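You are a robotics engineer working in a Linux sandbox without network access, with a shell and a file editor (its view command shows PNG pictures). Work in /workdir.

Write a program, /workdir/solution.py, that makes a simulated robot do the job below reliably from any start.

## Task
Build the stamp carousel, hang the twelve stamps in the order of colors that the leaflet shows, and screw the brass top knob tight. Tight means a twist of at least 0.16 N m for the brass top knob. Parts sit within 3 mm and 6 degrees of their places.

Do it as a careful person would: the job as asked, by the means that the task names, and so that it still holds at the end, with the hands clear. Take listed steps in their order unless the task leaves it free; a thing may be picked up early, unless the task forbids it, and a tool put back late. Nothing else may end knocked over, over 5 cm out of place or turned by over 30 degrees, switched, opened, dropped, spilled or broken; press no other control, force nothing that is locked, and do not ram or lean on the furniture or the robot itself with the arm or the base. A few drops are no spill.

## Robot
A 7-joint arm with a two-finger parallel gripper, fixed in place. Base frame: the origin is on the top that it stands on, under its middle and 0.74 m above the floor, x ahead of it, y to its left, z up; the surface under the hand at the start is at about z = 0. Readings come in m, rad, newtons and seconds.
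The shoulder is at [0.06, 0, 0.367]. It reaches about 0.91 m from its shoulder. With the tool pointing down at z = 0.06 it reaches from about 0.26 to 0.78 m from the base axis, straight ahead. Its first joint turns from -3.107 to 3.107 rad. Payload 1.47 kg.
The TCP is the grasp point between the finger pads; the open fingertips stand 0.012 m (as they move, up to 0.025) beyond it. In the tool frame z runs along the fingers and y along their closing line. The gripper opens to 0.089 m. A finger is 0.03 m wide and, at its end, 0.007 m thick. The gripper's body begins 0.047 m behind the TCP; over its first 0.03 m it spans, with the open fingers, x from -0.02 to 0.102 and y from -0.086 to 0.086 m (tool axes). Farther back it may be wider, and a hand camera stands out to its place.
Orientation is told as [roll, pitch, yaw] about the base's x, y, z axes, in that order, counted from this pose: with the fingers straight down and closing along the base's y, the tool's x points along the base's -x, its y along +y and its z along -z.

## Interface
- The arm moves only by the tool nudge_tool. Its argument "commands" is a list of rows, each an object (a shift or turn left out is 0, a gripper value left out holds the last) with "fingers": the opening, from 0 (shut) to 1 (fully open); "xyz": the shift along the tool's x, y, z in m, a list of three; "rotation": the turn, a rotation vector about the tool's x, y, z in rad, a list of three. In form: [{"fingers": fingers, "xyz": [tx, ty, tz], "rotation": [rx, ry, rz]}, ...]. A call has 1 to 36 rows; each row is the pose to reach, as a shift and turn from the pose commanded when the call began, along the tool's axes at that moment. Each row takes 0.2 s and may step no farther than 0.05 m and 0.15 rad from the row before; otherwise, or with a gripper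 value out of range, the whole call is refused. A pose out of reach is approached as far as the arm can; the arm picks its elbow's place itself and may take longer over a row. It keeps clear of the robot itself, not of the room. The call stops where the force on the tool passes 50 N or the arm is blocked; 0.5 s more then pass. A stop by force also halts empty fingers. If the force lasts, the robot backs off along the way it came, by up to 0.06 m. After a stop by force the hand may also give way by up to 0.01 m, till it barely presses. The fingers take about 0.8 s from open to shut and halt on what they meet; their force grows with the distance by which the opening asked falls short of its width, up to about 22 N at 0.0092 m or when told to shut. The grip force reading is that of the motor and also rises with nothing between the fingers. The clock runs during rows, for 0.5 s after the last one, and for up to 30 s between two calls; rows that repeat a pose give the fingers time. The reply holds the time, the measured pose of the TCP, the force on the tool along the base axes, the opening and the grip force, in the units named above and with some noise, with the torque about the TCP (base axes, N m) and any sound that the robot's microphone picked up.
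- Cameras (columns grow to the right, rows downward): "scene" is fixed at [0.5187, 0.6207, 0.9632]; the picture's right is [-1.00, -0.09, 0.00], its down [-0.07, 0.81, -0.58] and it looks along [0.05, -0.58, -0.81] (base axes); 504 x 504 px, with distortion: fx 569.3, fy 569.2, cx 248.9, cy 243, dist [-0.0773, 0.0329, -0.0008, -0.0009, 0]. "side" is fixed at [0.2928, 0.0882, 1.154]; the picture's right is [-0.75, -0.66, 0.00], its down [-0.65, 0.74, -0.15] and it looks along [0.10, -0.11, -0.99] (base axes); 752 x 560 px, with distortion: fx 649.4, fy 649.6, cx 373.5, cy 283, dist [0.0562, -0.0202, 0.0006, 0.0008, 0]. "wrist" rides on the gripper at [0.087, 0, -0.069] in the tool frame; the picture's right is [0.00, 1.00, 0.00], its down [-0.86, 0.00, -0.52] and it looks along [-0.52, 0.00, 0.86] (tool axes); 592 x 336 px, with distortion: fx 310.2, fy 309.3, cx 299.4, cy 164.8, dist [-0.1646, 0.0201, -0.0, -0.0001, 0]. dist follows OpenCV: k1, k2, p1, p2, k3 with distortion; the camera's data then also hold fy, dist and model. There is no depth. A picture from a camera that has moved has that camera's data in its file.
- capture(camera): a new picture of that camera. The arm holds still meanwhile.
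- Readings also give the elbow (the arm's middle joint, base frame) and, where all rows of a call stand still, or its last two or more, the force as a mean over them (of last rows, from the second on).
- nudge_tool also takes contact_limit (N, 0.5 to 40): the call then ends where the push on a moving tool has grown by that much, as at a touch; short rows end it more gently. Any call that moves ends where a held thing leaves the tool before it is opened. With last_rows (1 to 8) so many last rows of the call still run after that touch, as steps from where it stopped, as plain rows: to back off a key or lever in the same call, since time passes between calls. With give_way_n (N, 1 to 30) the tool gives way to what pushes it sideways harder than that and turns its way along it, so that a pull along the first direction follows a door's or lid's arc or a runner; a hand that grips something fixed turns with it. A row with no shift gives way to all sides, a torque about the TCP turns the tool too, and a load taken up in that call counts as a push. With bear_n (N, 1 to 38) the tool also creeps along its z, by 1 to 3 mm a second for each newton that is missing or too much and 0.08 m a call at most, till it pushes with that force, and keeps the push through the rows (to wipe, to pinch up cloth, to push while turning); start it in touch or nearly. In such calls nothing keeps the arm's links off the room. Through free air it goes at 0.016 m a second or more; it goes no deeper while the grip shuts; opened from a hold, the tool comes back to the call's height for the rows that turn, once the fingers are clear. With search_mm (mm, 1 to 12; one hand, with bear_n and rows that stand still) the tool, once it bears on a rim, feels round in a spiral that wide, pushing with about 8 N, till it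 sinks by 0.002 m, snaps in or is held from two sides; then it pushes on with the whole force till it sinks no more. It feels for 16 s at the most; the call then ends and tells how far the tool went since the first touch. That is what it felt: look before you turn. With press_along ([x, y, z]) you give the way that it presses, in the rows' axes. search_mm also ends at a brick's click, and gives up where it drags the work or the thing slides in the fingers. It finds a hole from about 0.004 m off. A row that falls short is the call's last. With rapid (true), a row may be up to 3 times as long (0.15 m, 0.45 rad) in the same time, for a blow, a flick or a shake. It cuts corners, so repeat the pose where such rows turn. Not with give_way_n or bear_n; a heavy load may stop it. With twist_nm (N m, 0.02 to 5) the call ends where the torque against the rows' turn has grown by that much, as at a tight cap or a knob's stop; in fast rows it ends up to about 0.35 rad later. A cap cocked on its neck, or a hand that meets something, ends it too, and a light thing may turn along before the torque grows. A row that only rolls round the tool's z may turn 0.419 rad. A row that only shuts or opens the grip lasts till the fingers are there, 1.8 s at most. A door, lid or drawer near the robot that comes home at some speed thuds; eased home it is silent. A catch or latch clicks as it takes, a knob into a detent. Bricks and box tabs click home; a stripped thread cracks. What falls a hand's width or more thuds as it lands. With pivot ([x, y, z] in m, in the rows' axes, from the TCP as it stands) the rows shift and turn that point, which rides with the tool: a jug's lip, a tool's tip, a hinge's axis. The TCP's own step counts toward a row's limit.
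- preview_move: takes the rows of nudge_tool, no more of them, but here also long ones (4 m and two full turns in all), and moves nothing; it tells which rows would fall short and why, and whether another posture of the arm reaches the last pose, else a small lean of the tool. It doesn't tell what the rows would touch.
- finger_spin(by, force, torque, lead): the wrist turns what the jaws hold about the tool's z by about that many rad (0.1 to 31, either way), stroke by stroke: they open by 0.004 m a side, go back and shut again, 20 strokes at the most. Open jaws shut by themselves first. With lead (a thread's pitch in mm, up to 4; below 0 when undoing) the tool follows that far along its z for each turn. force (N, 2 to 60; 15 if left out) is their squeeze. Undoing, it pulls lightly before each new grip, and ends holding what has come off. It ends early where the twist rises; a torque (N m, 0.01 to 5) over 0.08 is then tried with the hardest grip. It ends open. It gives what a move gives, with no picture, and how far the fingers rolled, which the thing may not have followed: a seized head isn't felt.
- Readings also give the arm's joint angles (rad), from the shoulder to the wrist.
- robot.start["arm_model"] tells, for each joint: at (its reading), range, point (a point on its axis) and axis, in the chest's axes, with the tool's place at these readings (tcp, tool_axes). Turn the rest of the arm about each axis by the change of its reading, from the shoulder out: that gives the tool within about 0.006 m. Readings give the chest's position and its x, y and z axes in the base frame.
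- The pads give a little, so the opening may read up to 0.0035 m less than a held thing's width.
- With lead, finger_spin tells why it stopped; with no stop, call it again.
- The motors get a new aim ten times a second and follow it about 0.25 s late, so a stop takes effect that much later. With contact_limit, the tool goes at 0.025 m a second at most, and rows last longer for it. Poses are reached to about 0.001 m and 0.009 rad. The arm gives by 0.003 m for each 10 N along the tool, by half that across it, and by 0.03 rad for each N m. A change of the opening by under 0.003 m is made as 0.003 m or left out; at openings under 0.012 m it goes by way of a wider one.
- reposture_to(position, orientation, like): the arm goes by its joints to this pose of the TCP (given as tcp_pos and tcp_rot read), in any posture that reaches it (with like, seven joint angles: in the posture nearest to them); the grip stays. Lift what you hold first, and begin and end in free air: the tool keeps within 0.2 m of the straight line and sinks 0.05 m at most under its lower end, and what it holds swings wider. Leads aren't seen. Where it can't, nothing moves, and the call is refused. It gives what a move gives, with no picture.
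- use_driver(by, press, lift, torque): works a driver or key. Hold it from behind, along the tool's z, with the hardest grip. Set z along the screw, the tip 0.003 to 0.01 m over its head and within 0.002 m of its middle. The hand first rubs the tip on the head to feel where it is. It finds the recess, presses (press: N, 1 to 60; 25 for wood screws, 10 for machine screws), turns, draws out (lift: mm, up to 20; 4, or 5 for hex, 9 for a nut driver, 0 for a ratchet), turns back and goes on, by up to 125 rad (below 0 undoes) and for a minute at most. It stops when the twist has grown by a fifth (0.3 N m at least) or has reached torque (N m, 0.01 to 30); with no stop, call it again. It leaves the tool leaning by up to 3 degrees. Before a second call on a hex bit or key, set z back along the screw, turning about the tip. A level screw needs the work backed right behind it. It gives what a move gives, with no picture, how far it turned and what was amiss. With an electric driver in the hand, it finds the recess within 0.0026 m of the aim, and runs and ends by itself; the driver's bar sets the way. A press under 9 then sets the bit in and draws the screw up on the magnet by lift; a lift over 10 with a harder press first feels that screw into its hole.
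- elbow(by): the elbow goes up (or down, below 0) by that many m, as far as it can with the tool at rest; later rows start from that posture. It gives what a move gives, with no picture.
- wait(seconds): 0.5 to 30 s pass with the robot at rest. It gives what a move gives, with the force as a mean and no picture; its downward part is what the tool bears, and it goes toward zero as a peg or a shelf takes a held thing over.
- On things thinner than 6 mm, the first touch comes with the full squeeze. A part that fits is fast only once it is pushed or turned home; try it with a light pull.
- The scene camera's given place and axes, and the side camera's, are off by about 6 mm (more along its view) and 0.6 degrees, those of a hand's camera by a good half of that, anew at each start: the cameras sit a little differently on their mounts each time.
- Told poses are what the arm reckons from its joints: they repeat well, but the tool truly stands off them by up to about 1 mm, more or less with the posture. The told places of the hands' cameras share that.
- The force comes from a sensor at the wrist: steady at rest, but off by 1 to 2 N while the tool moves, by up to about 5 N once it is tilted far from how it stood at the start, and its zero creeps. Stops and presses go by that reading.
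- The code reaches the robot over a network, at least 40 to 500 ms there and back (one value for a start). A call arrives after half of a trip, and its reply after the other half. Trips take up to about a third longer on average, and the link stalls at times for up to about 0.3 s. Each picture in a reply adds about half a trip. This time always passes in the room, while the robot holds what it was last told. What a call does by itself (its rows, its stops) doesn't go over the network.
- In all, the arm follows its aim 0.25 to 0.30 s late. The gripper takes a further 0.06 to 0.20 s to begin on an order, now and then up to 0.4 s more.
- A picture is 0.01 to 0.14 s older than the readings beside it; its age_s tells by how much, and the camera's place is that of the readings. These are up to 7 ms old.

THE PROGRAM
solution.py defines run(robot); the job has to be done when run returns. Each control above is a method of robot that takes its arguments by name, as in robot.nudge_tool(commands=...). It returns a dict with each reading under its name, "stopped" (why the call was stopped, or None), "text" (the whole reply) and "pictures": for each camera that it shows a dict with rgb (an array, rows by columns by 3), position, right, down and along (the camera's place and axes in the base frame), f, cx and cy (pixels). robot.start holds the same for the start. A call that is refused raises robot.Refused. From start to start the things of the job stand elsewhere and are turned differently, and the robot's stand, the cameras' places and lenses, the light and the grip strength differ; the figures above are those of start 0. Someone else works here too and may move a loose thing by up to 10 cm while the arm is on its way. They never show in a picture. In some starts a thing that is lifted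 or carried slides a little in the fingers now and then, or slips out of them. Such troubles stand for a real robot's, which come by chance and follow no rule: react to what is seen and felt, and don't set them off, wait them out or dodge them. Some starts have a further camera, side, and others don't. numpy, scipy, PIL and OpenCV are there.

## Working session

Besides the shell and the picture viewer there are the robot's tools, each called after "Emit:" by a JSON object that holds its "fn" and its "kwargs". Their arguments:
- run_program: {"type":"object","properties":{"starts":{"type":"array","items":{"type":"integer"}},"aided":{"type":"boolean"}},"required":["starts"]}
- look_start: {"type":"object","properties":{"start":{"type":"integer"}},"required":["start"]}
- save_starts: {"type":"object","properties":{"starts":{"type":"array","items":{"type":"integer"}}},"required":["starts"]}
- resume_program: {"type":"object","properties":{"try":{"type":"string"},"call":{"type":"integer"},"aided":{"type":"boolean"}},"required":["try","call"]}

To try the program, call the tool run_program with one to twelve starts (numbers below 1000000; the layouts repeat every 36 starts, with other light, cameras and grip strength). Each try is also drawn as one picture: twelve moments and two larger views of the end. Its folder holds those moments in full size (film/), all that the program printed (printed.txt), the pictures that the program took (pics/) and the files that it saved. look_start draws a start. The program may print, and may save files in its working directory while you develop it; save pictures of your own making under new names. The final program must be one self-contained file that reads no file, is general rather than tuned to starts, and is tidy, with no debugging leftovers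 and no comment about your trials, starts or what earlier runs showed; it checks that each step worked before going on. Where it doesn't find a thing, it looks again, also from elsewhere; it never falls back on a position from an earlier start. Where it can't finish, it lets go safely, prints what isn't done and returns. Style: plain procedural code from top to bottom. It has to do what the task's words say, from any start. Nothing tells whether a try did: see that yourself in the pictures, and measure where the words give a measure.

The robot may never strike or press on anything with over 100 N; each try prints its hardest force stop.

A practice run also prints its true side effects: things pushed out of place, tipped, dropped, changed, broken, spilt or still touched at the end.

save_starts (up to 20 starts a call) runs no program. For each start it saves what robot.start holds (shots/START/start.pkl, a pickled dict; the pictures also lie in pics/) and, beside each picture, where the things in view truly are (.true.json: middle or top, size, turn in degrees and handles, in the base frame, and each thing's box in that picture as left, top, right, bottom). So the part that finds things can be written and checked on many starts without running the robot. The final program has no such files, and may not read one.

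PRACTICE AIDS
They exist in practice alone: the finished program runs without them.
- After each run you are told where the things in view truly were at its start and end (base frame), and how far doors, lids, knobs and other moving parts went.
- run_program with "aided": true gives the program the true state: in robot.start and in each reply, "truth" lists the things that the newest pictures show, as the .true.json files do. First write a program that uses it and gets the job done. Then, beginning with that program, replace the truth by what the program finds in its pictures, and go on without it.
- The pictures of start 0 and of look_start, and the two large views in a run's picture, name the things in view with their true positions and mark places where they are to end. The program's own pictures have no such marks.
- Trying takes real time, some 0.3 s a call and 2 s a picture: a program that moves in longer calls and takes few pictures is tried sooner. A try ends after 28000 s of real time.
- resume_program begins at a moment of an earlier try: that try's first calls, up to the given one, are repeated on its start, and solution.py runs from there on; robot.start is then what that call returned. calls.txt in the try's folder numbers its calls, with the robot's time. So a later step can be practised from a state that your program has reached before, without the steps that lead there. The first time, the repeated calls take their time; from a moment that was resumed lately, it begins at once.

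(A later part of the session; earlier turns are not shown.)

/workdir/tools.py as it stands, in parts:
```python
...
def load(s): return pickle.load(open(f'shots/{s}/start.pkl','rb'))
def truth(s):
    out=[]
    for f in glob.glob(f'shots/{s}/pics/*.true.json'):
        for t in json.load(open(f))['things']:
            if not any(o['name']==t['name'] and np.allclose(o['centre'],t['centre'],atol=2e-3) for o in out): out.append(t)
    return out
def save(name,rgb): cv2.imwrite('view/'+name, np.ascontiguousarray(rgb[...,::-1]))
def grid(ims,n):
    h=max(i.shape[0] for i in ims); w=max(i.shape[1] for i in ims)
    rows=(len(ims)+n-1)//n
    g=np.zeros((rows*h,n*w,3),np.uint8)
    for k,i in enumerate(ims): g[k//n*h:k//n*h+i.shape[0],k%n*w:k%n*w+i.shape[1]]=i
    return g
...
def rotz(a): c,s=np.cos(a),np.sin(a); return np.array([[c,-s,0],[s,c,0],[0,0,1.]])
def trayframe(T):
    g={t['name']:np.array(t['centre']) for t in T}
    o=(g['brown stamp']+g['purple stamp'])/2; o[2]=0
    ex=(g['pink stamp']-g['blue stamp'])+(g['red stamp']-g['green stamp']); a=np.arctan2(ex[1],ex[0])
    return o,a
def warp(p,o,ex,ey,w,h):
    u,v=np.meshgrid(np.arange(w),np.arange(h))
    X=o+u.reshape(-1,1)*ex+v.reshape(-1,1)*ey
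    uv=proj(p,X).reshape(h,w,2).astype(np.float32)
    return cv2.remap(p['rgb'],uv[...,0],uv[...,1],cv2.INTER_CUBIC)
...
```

View /workdir/view/a.png

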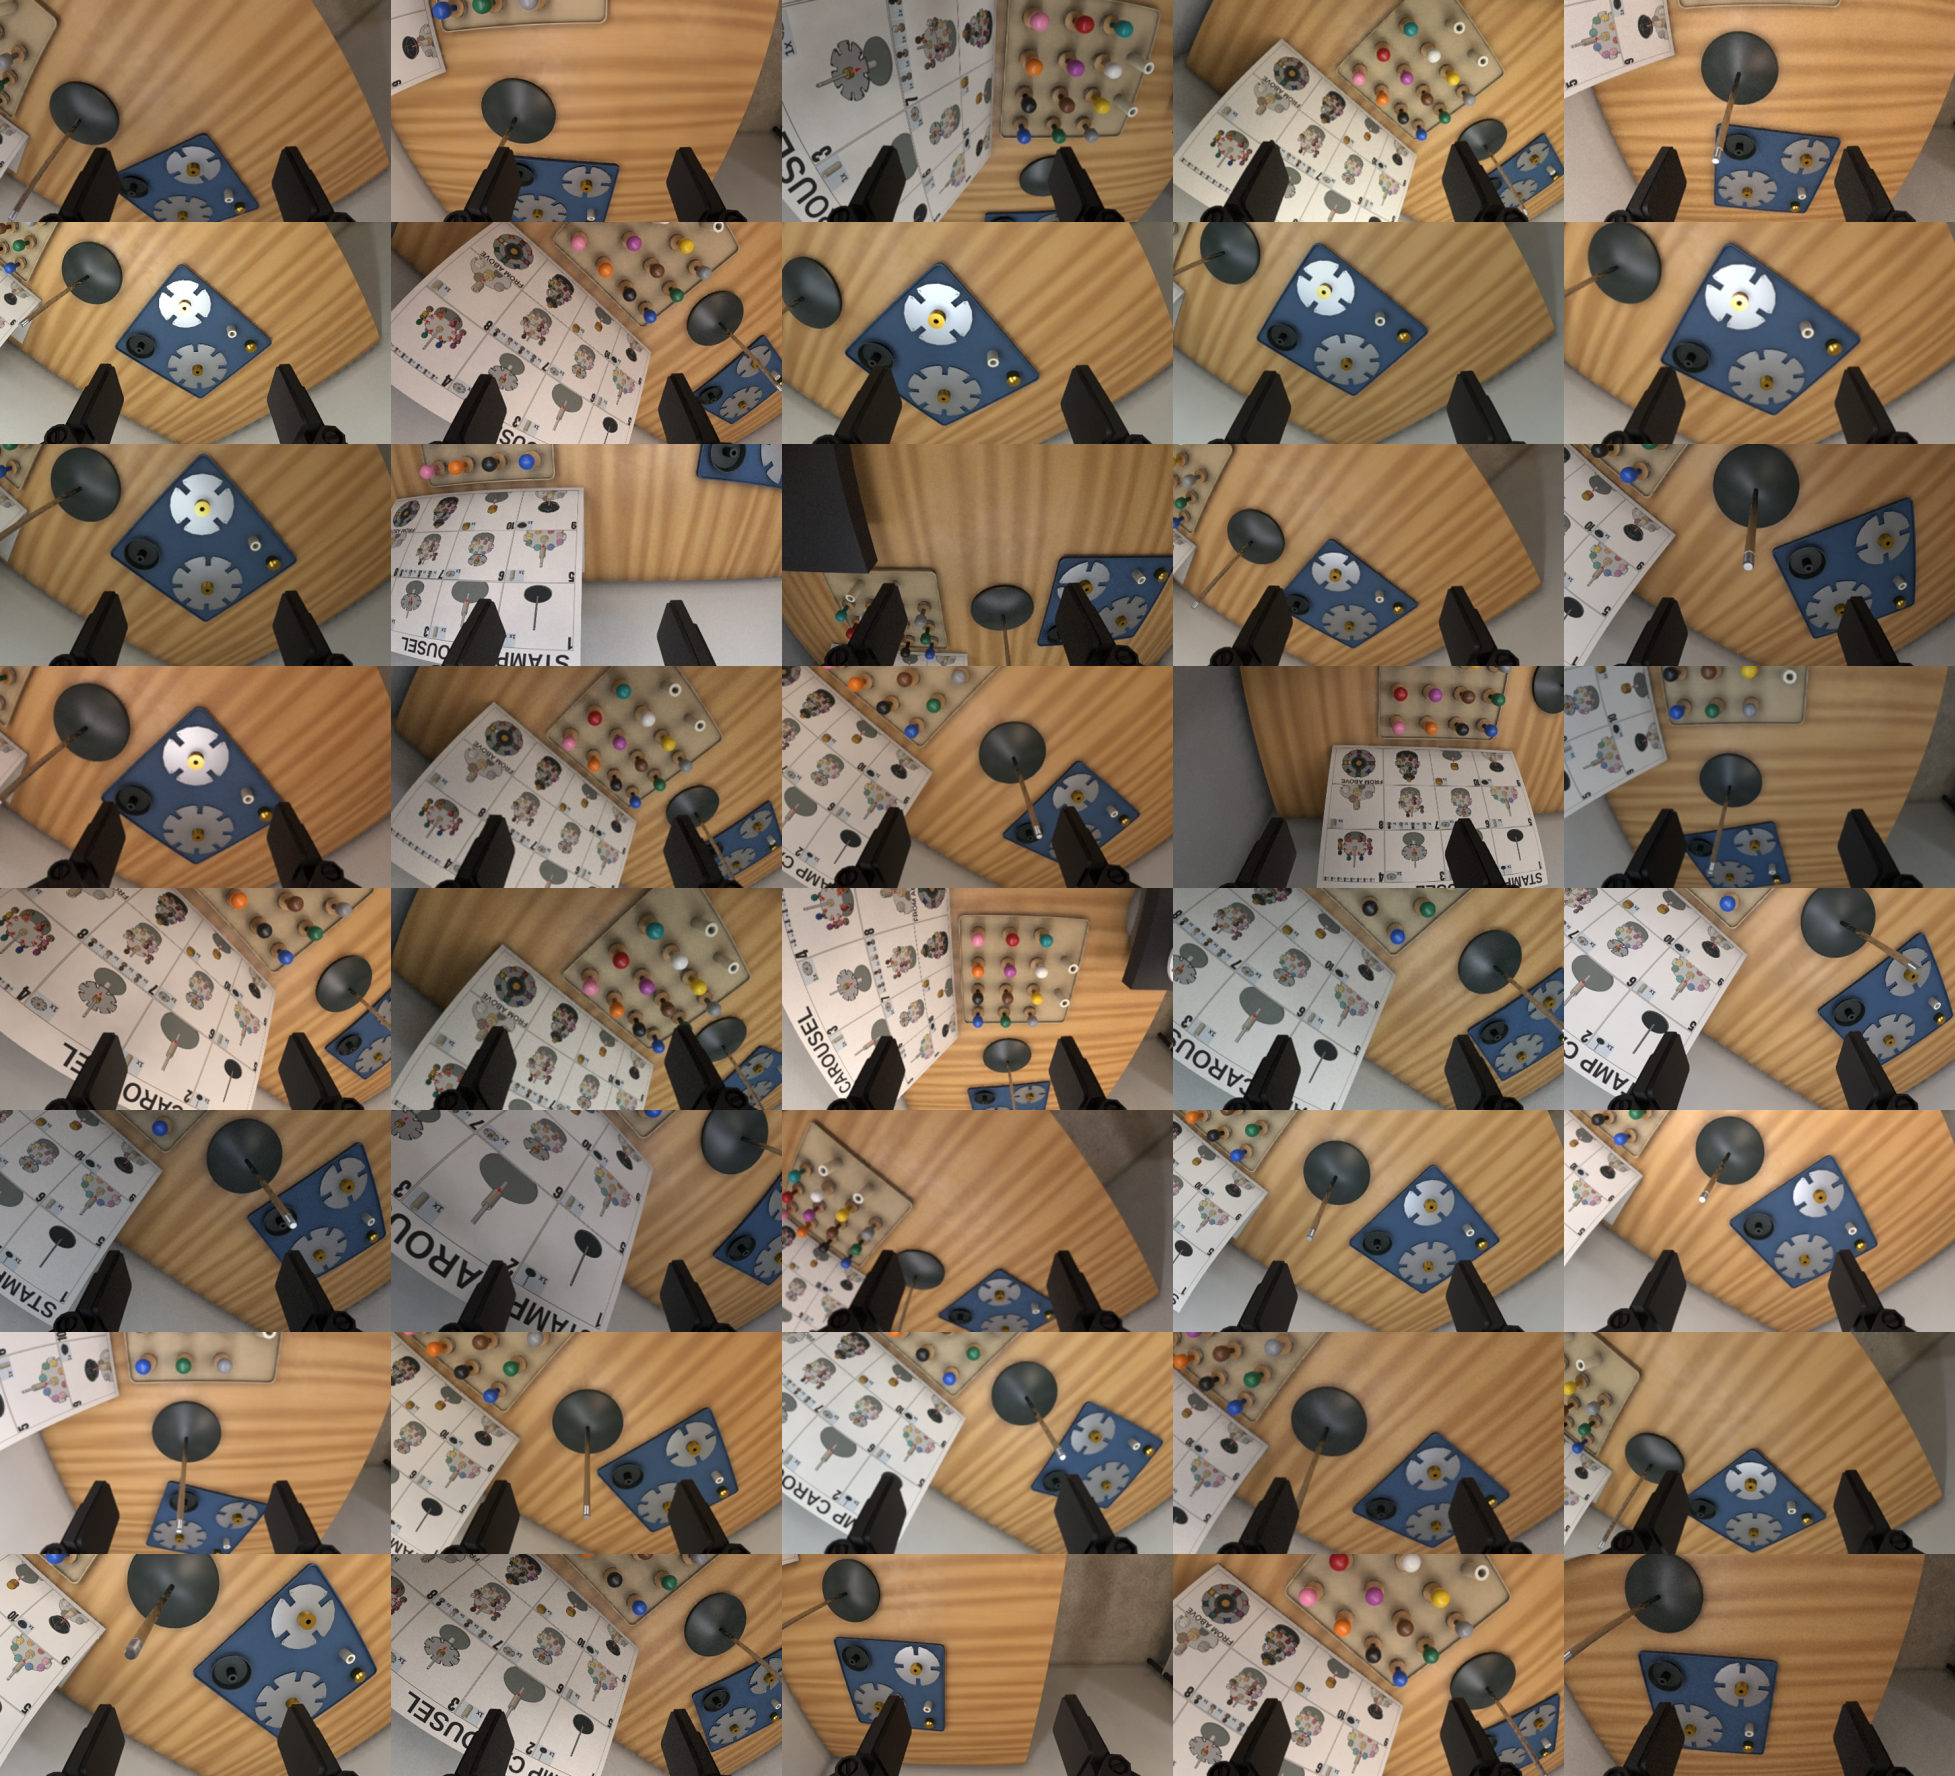

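```bash
cd /workdir && ls -la . dev runs view | head -120 && cat tools.py && cat dev/base.py && cat dev/fing.py && cat solution.py | tail -80
```

```text
.:
total 44
drwxr-xr-x  8 agent agent 4096 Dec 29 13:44 .
drwxr-xr-x 22 root  root  4096 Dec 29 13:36 ..
drwxr-xr-x  2 agent agent 4096 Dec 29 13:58 dev
drwxr-xr-x  2 agent agent 4096 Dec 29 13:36 pics
drwxr-xr-x  6 agent agent 4096 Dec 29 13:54 runs
drwxr-xr-x 42 agent agent 4096 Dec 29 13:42 shots
-rw-r--r--  1 agent agent 5050 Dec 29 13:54 solution.py
drwxr-xr-x  3 agent agent 4096 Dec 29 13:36 start0
-rw-r--r--  1 agent agent 3164 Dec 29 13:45 tools.py
drwxr-xr-x  2 agent agent 4096 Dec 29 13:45 view

dev:
total 16
drwxr-xr-x 2 agent agent 4096 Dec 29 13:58 .
drwxr-xr-x 8 agent agent 4096 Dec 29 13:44 ..
-rw-r--r-- 1 agent agent 2371 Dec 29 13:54 base.py
-rw-r--r-- 1 agent agent  737 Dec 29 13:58 fing.py

runs:
total 24
drwxr-xr-x 6 agent agent 4096 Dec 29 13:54 .
drwxr-xr-x 8 agent agent 4096 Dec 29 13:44 ..
drwxr-xr-x 4 agent agent 4096 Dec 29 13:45 003_start0
drwxr-xr-x 4 agent agent 4096 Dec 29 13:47 004_start0
drwxr-xr-x 4 agent agent 4096 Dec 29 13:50 005_start0
drwxr-xr-x 4 agent agent 4096 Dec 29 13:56 006_start0

view:
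total 32844
drwxr-xr-x 2 agent agent    4096 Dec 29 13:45 .
drwxr-xr-x 8 agent agent    4096 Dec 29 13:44 ..
-rw-r--r-- 1 agent agent 5393164 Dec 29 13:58 a.png
-rw-r--r-- 1 agent agent 2186348 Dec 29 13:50 b.png
-rw-r--r-- 1 agent agent 2037190 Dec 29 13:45 c.png
-rw-r--r-- 1 agent agent 4313866 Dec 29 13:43 l0.png
-rw-r--r-- 1 agent agent 4654508 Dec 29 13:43 l1.png
-rw-r--r-- 1 agent agent 4521825 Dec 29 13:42 scenes0.png
-rw-r--r-- 1 agent agent 4638099 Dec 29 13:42 scenes1.png
-rw-r--r-- 1 agent agent 4607266 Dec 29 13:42 scenes2.png
-rw-r--r-- 1 agent agent 1254275 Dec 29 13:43 z.png
import pickle, json, glob, numpy as np, cv2
def load(s): return pickle.load(open(f'shots/{s}/start.pkl','rb'))
def truth(s):
    out=[]
    for f in glob.glob(f'shots/{s}/pics/*.true.json'):
        for t in json.load(open(f))['things']:
            if not any(o['name']==t['name'] and np.allclose(o['centre'],t['centre'],atol=2e-3) for o in out): out.append(t)
    return out
def save(name,rgb): cv2.imwrite('view/'+name, np.ascontiguousarray(rgb[...,::-1]))
def grid(ims,n):
    h=max(i.shape[0] for i in ims); w=max(i.shape[1] for i in ims)
    rows=(len(ims)+n-1)//n
    g=np.zeros((rows*h,n*w,3),np.uint8)
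    for k,i in enumerate(ims): g[k//n*h:k//n*h+i.shape[0],k%n*w:k%n*w+i.shape[1]]=i
    return g
def K(p): return np.array([[p['f'],0,p['cx']],[0,p.get('fy',p['f']),p['cy']],[0,0,1.]])
def Rc(p):
    R=np.array([p['right'],p['down'],p['along']],float); u,_,v=np.linalg.svd(R); return u@v
def ray(p,uv):
    n=cv2.undistortPointsIter(np.array(uv,float).reshape(-1,1,2),K(p),np.array(p['dist'],float),None,None,(3,50,1e-9)).reshape(-1,2)
    d=np.c_[n,np.ones(len(n))]@Rc(p); return d/np.linalg.norm(d,axis=1)[:,None]
def proj(p,X):
    c=(np.array(X,float).reshape(-1,3)-p['position'])@Rc(p).T
    return cv2.projectPoints(c,np.zeros(3),np.zeros(3),K(p),np.array(p['dist'],float))[0].reshape(-1,2)
def onz(p,uv,z):
    d=ray(p,uv); o=np.array(p['position']); return o+d*((z-o[2])/d[:,2])[:,None]
def tri(obs):
    A=np.zeros((3,3));b=np.zeros(3)
    for p,uv in obs:
        d=ray(p,uv)[0];M=np.eye(3)-np.outer(d,d);A+=M;b+=M@np.array(p['position'])
    return np.linalg.solve(A,b)
def loadpic(base):
    p=json.load(open(base+'.json')); p={k:(np.array(v) if isinstance(v,list) else v) for k,v in p.items()}
    p['rgb']=cv2.imread(base+'.png')[...,::-1].copy(); return p
def zoom(rgb,box,k): 
    x0,y0,x1,y1=box; return cv2.resize(rgb[y0:y1,x0:x1],None,fx=k,fy=k,interpolation=cv2.INTER_CUBIC)
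def rotz(a): c,s=np.cos(a),np.sin(a); return np.array([[c,-s,0],[s,c,0],[0,0,1.]])
def trayframe(T):
    g={t['name']:np.array(t['centre']) for t in T}
    o=(g['brown stamp']+g['purple stamp'])/2; o[2]=0
    ex=(g['pink stamp']-g['blue stamp'])+(g['red stamp']-g['green stamp']); a=np.arctan2(ex[1],ex[0])
    return o,a
def warp(p,o,ex,ey,w,h):
    u,v=np.meshgrid(np.arange(w),np.arange(h))
    X=o+u.reshape(-1,1)*ex+v.reshape(-1,1)*ey
    uv=proj(p,X).reshape(h,w,2).astype(np.float32)
    return cv2.remap(p['rgb'],uv[...,0],uv[...,1],cv2.INTER_CUBIC)
def top(p,c,z,half,res):
    n=int(2*half/res)
    return warp(p,np.array([c[0]+half,c[1]+half,z]),np.array([0,-res,0]),np.array([-res,0,0]),n,n)
def ticks(im,res,step=0.01):
    im=im.copy();n=im.shape[0];m=im.shape[1]
    for k in np.arange(-30,31):
        x=int(round(m/2+k*step/res)); y=int(round(n/2+k*step/res))
        col=(255,0,0) if k==0 else (0,255,0)
        if 0<=x<m: im[::6,x]=col
        if 0<=y<n: im[y,::6]=col
    return im
def side(p,c,z0,z1,half,res):
    d=np.array([c[0],c[1],0])-np.array([*p['position'][:2],0]);d/=np.linalg.norm(d)
    e=np.array([d[1],-d[0],0])
    return warp(p,np.array([c[0],c[1],z1])-e*half,e*res,np.array([0,0,-res]),int(2*half/res),int((z1-z0)/res))
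import numpy as np, cv2, pickle
from scipy.spatial.transform import Rotation as Rot
np.set_printoptions(precision=4,suppress=True,linewidth=200)
R0=np.diag([-1.,1,-1]); AX=np.array([.06,0,0]); D=np.radians
S={}
def rz(a): return Rot.from_rotvec([0,0,a]).as_matrix()
def ori(yaw,lean=0.):
    return rz(yaw)@Rot.from_rotvec([0,-lean,0]).as_matrix()@R0
def azi(P): return np.arctan2(P[1],P[0]-.06)
def note(r,reset=False):
    S['r']=r; S['P']=np.array(r['tcp_pos']); S['R']=Rot.from_euler('xyz',r['tcp_rot']).as_matrix()@R0
    if reset or r['stopped']: S['Pc']=S['P'].copy(); S['Rc']=S['R'].copy()
    return r
def extra(r):
    return [l for l in r['text'].split('\n') if l.split(':')[0] not in ('time','tcp_pos','tcp_rot','contact_force','moment','gripper_width','gripper_force','joint angles','elbow','chest position','chest axes',"joints allow a turn about the tool's z of")]
def show(tag,r):
    print(tag,'P',S['P'],'e',(S['P']-S['Pc'])*1e3,Rot.from_matrix(S['R']@S['Rc'].T).as_rotvec(),'F',r['contact_force'],'M',r['moment'],'w',r['gripper_width'],r['gripper_force'],'t',r['time'],'q',r['joint angles'],extra(r))
def path(robot,poses,f=None,tag='go',**kw):
    while poses:
        now,poses=poses[:20],poses[20:]
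        rows=[dict(xyz=list(map(float,S['Rc'].T@(P-S['Pc']))),rotation=list(map(float,Rot.from_matrix(S['Rc'].T@R).as_rotvec()))) for P,R in now]
        if f is not None:
            for r in rows: r['fingers']=float(f)
        r=robot.nudge_tool(commands=rows,**kw); S['Pc'],S['Rc']=now[-1]
        note(r); show(tag,r)
        if r['stopped']: break
    return r
def go(robot,P,R=None,f=None,step=0.03,astep=0.12,hold=0,**kw):
    R=S['Rc'] if R is None else R; P=np.array(P,float)
    d=P-S['Pc']; w=Rot.from_matrix(R@S['Rc'].T).as_rotvec()
    n=max(1,int(np.ceil(max(np.linalg.norm(d)/step,np.linalg.norm(w)/astep))))
    return path(robot,[(S['Pc']+d*k/n,Rot.from_rotvec(w*k/n).as_matrix()@S['Rc']) for k in list(range(1,n+1))+[n]*hold],f,**kw)
def grip(robot,f):
    r=note(robot.nudge_tool(commands=[dict(fingers=float(f))])); show('grip',r); return r
def snap(robot,name,cam='wrist'):
    r=robot.capture(camera=cam); p=dict(r['pictures'][cam])
    p['P']=S['P']; p['R']=S['R']; p['w']=S['r']['gripper_width']; p['truth']=r.get('truth')
    pickle.dump(p,open(name+'.pkl','wb'))
    return p
def at(X,R,G): return np.array(X)-R@np.array(G)
import sys; sys.path.insert(0,'.')
from tools import *
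from scipy.spatial.transform import Rotation as Rot
from scipy.optimize import least_squares
np.set_printoptions(precision=4,suppress=True,linewidth=200)
R0=np.diag([-1.,1,-1])
# nominal mount
M=[];
for s in list(range(38))+[72,73]:
    d=load(s);p=d['pictures']['wrist'];am=d['arm_model']
    R=Rot.from_euler('xyz',d['tcp_rot']).as_matrix()@R0
    M.append(np.r_[R.T@(p['position']-d['tcp_pos']),(Rc(p)@R).ravel(),p['f'],p['fy'],p['cx'],p['cy'],p['dist'][:2],d['gripper_width']])
M=np.array(M);print(M.mean(0));print(M.std(0))
save('a.png',grid([cv2.resize(load(s)['pictures']['wrist']['rgb'],None,fx=.66,fy=.66,interpolation=cv2.INTER_AREA) for s in list(range(38))+[72,73]],5))
R0=np.diag([-1.,1,-1]); AX=np.array([.06,0,0]); D=np.radians
S={}
def rz(a): return Rot.from_rotvec([0,0,a]).as_matrix()
def ori(yaw,lean=0.):
    return rz(yaw)@Rot.from_rotvec([0,-lean,0]).as_matrix()@R0
def azi(P): return np.arctan2(P[1],P[0]-.06)
def note(r,reset=False):
    S['r']=r; S['P']=np.array(r['tcp_pos']); S['R']=Rot.from_euler('xyz',r['tcp_rot']).as_matrix()@R0
    if reset or r['stopped']: S['Pc']=S['P'].copy(); S['Rc']=S['R'].copy()
    return r
def extra(r):
    return [l for l in r['text'].split('\n') if l.split(':')[0] not in ('time','tcp_pos','tcp_rot','contact_force','moment','gripper_width','gripper_force','joint angles','elbow','chest position','chest axes',"joints allow a turn about the tool's z of")]
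def show(tag,r):
    print(tag,'P',S['P'],'e',(S['P']-S['Pc'])*1e3,Rot.from_matrix(S['R']@S['Rc'].T).as_rotvec(),'F',r['contact_force'],'M',r['moment'],'w',r['gripper_width'],r['gripper_force'],'t',r['time'],'q',r['joint angles'],extra(r))
def path(robot,poses,f=None,tag='go',**kw):
    while poses:
        now,poses=poses[:20],poses[20:]
        rows=[dict(xyz=list(map(float,S['Rc'].T@(P-S['Pc']))),rotation=list(map(float,Rot.from_matrix(S['Rc'].T@R).as_rotvec()))) for P,R in now]
        if f is not None:
            for r in rows: r['fingers']=float(f)
        r=robot.nudge_tool(commands=rows,**kw); S['Pc'],S['Rc']=now[-1]
        note(r); show(tag,r)
        if r['stopped']: break
    return r
def go(robot,P,R=None,f=None,step=0.03,astep=0.12,hold=0,**kw):
    R=S['Rc'] if R is None else R; P=np.array(P,float)
    d=P-S['Pc']; w=Rot.from_matrix(R@S['Rc'].T).as_rotvec()
    n=max(1,int(np.ceil(max(np.linalg.norm(d)/step,np.linalg.norm(w)/astep))))
    return path(robot,[(S['Pc']+d*k/n,Rot.from_rotvec(w*k/n).as_matrix()@S['Rc']) for k in list(range(1,n+1))+[n]*hold],f,**kw)
def grip(robot,f):
    r=note(robot.nudge_tool(commands=[dict(fingers=float(f))])); show('grip',r); return r
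def snap(robot,name,cam='wrist'):
    r=robot.capture(camera=cam); p=dict(r['pictures'][cam])
    p['P']=S['P']; p['R']=S['R']; p['w']=S['r']['gripper_width']; p['truth']=r.get('truth')
    pickle.dump(p,open(name+'.pkl','wb'))
    return p
def at(X,R,G): return np.array(X)-R@np.array(G)
def run(robot):
    note(robot.start,True)
    go(robot,S['P']+[0,0,0.08])
    go(robot,[0.3,0.05,0.33],ori(D(-70),0.2))
    for k in range(3):
        go(robot,S['Pc']); p=robot.capture(camera='wrist'); print(p.keys(),{k:v for k,v in p['pictures']['wrist'].items() if k!='rgb'})
    for d in ([.001,0,0],[.001,0,0],[-.001,0,0],[-.0005,0,0],[0,.0005,0],[0,.0005,0],[0,-.001,0]): go(robot,S['Pc']+d)
    rod=np.array([0.441,-0.002,0.229])
    R=ori(D(-135.8),D(35)); G=[-0.003,0,0.008]
    X=np.array([0.229,-0.086,0.040])
    go(robot,at(X+[0,0,0.25],R,G),R,f=0.45)
    go(robot,at(X+[0,0,0.05],R,G),R); snap(robot,'s_above')
    go(robot,at(X,R,G),R,step=0.015); snap(robot,'s_open')
    grip(robot,0); snap(robot,'s_shut')
    go(robot,at(X+[0,0,0.25],R,G),R); snap(robot,'s_up')
    R=ori(D(-90),D(35))
    go(robot,at(rod+[0,0,0.036+0.02],R,G),R); snap(robot,'s_rod')
    go(robot,at(rod+[0,0,0.036+0.004],R,G),R); snap(robot,'s_rod2'); snap(robot,'s_rod2s','scene')
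    r=go(robot,at(rod+[0,0,0.036-0.03],R,G),R,step=0.004,contact_limit=4)
    snap(robot,'s_in')
    if r['stopped']:
        r=note(robot.nudge_tool(commands=[{}],bear_n=8,search_mm=5,press_along=list(map(float,S['Rc'].T@[0,0,-1]))),True); show('search',r)
    r=go(robot,[*S['Pc'][:2],0.05],R,step=0.005,contact_limit=5); snap(robot,'s_down'); snap(robot,'s_downs','scene')
    grip(robot,0.45)
    go(robot,S['Pc']+rz(D(-90))@[-0.05,0,0.02]); go(robot,S['Pc']+[0,0,0.22])
    X=np.array([0.756,0.172,0.007+0.0015+0.004]); R=ori(azi(X)-0.3,D(35)); G=[0.008,0,0.025]
    go(robot,at(X+[-0.08,0.05,0.28],R,G),R,f=0.55)
    go(robot,at(X+[0,0,0.05],R,G),R); snap(robot,'r_above'); snap(robot,'r_aboves','scene')
    go(robot,at(X+[0,0,-0.005],R,G),R,step=0.004,contact_limit=3)
    go(robot,S['Pc']+[0,0,0.002]); snap(robot,'r_open')
    grip(robot,0); snap(robot,'r_shut')
    go(robot,S['Pc']+[0,0,0.05],step=0.015); snap(robot,'r_up'); show('w',note(robot.wait(seconds=1)))
    go(robot,at(X+[-0.08,0.05,0.26],R,G),R)
    R=ori(D(-90),D(35))
    go(robot,at(rod+[0,0,0.0085+0.03],R,G),R); snap(robot,'r_rod')
    go(robot,at(rod+[0,0,0.0085+0.004],R,G),R); snap(robot,'r_rod2'); snap(robot,'r_rod2s','scene')
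    r=go(robot,at(rod+[0,0,0.0085-0.03],R,G),R,step=0.004,contact_limit=4)
    snap(robot,'r_in')
    if r['stopped']:
        r=note(robot.nudge_tool(commands=[{}],bear_n=8,search_mm=5,press_along=list(map(float,S['Rc'].T@[0,0,-1]))),True); show('search',r)
    r=go(robot,[*S['Pc'][:2],0.08],R,step=0.005,contact_limit=5); snap(robot,'r_down'); snap(robot,'r_downs','scene')
    grip(robot,0.55)
    go(robot,S['Pc']+rz(D(-90))@[-0.05,0,0.02]); snap(robot,'r_done'); go(robot,S['Pc']+[0,0,0.1])
```

View /workdir/start0/pics/000_scene.png

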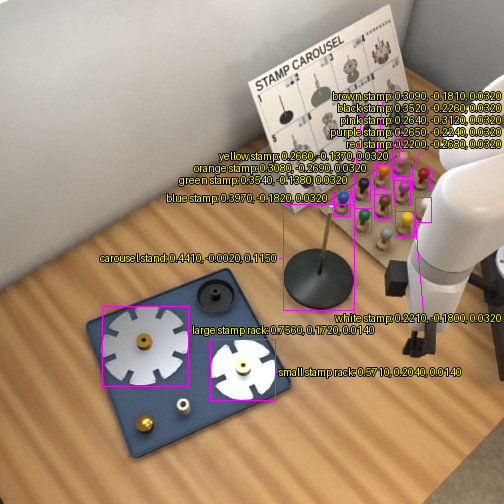

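View /workdir/start0/pics/000_side.png

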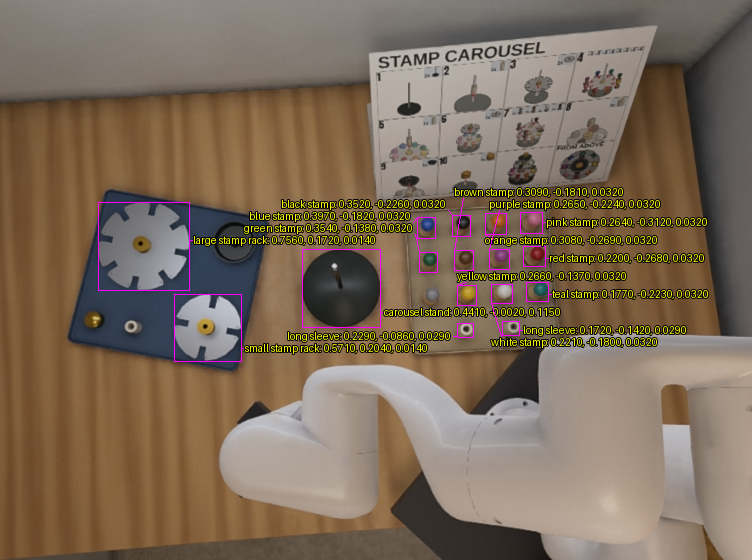

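```bash
cd /workdir && ls runs/*/ && python -c "
from tools import *
ims=[]
for f in ['runs/003_start0/all.pkl','runs/004_start0/p12.pkl','runs/004_start0/p11.pkl','runs/003_start0/p4.pkl','runs/003_start0/p7.pkl','runs/003_start0/p9.pkl']:
    p=pickle.load(open(f,'rb')); ims.append(cv2.resize(p['rgb'],None,fx=1.5,fy=1.5,interpolation=cv2.INTER_CUBIC)); print(f,p['position'],p['along'])
save('a.png',grid(ims,2))
"
```

```text
runs/003_start0/:
all.pkl
calls.txt
dish.pkl
film
film.png
knob.pkl
large.pkl
mat.pkl
p12.pkl
p2.pkl
p4.pkl
p7.pkl
p9.pkl
pics
printed.txt
rod.pkl
short.pkl
small.pkl
solution.py
stand.pkl
tray.pkl
tray_high.pkl

runs/004_start0/:
base.pkl
calls.txt
dish.pkl
film
film.png
grey.pkl
knob.pkl
p11.pkl
p12.pkl
pics
printed.txt
rodtip.pkl
short.pkl
solution.py

runs/005_start0/:
arm_scene.pkl
arm_scene2.pkl
arm_side.pkl
arm_side2.pkl
calls.txt
film
film.png
pics
printed.txt
solution.py
wx1_0.0.pkl
wx1_0.25.pkl
wx1_1.pkl
wy1_0.0.pkl
wy1_0.25.pkl
wy1_1.pkl
x1_0.0.pkl
x1_0.25.pkl
x1_1.pkl
y1_0.0.pkl
y1_0.25.pkl
y1_1.pkl

runs/006_start0/:
calls.txt
film
film.png
pics
printed.txt
r_above.pkl
r_aboves.pkl
r_done.pkl
r_down.pkl
r_downs.pkl
r_in.pkl
r_open.pkl
r_rod.pkl
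r_rod2.pkl
r_rod2s.pkl
r_shut.pkl
r_up.pkl
s_above.pkl
s_down.pkl
s_downs.pkl
s_in.pkl
s_open.pkl
s_rod.pkl
s_rod2.pkl
s_rod2s.pkl
s_shut.pkl
s_up.pkl
solution.py
runs/003_start0/all.pkl [ 0.2168 -0.1672  0.2791] [ 0.5575 -0.5721 -0.6015]
runs/004_start0/p12.pkl [ 0.1958 -0.3609  0.1831] [ 0.5233 -0.5311 -0.6664]
runs/004_start0/p11.pkl [ 0.2663 -0.2887  0.184 ] [ 0.5215 -0.5401 -0.6605]
runs/003_start0/p4.pkl [ 0.2402 -0.3641  0.284 ] [ 0.557  -0.5732 -0.6011]
runs/003_start0/p7.pkl [ 0.2618 -0.2847  0.2189] [ 0.5608 -0.5742 -0.5964]
runs/003_start0/p9.pkl [ 0.3371 -0.1332  0.1696] [ 0.5588 -0.5739 -0.5987]
```

View /workdir/view/a.png

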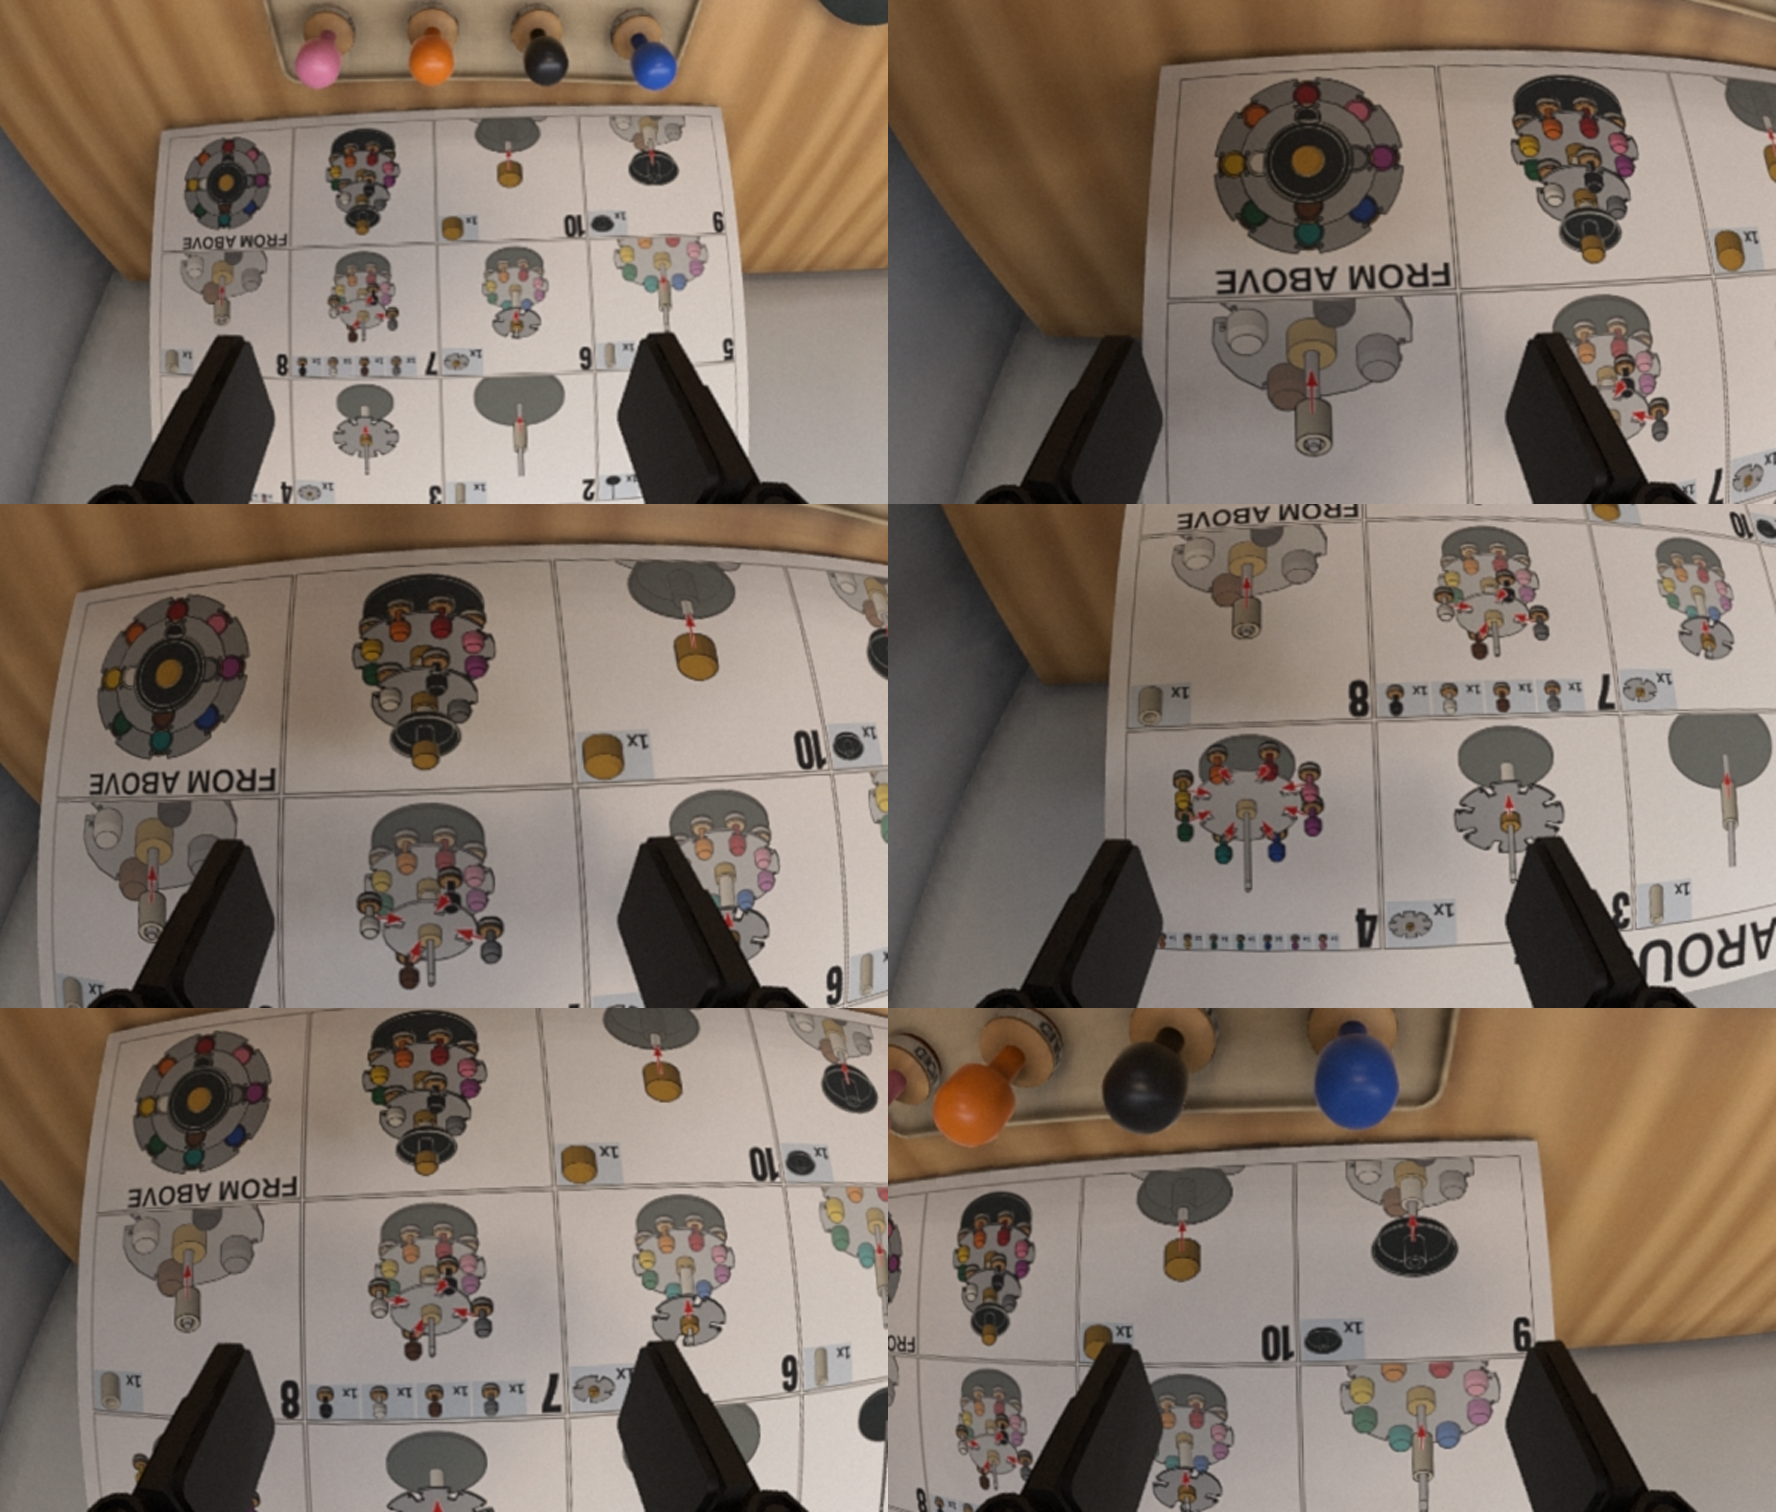

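```bash
cd /workdir && python -c "
from tools import *
p=pickle.load(open('runs/004_start0/p12.pkl','rb'))
T=truth(0); o,a=trayframe(T); Rt=rotz(a); print(o,np.degrees(a))
b=o+Rt@[0.234,0.10,0]; t=o+Rt@[0.234,0.265,0.267]
ex=Rt@[1,0,0]; ey=(t-b)/np.linalg.norm(t-b)
res=0.0001
im=warp(p,b-ex*0.12+ey*0.11,ex*res,-ey*res,1300,1200)
save('a.png',im)
"
```

```text
[ 0.287  -0.2025  0.    ] -135.76099975712225
```

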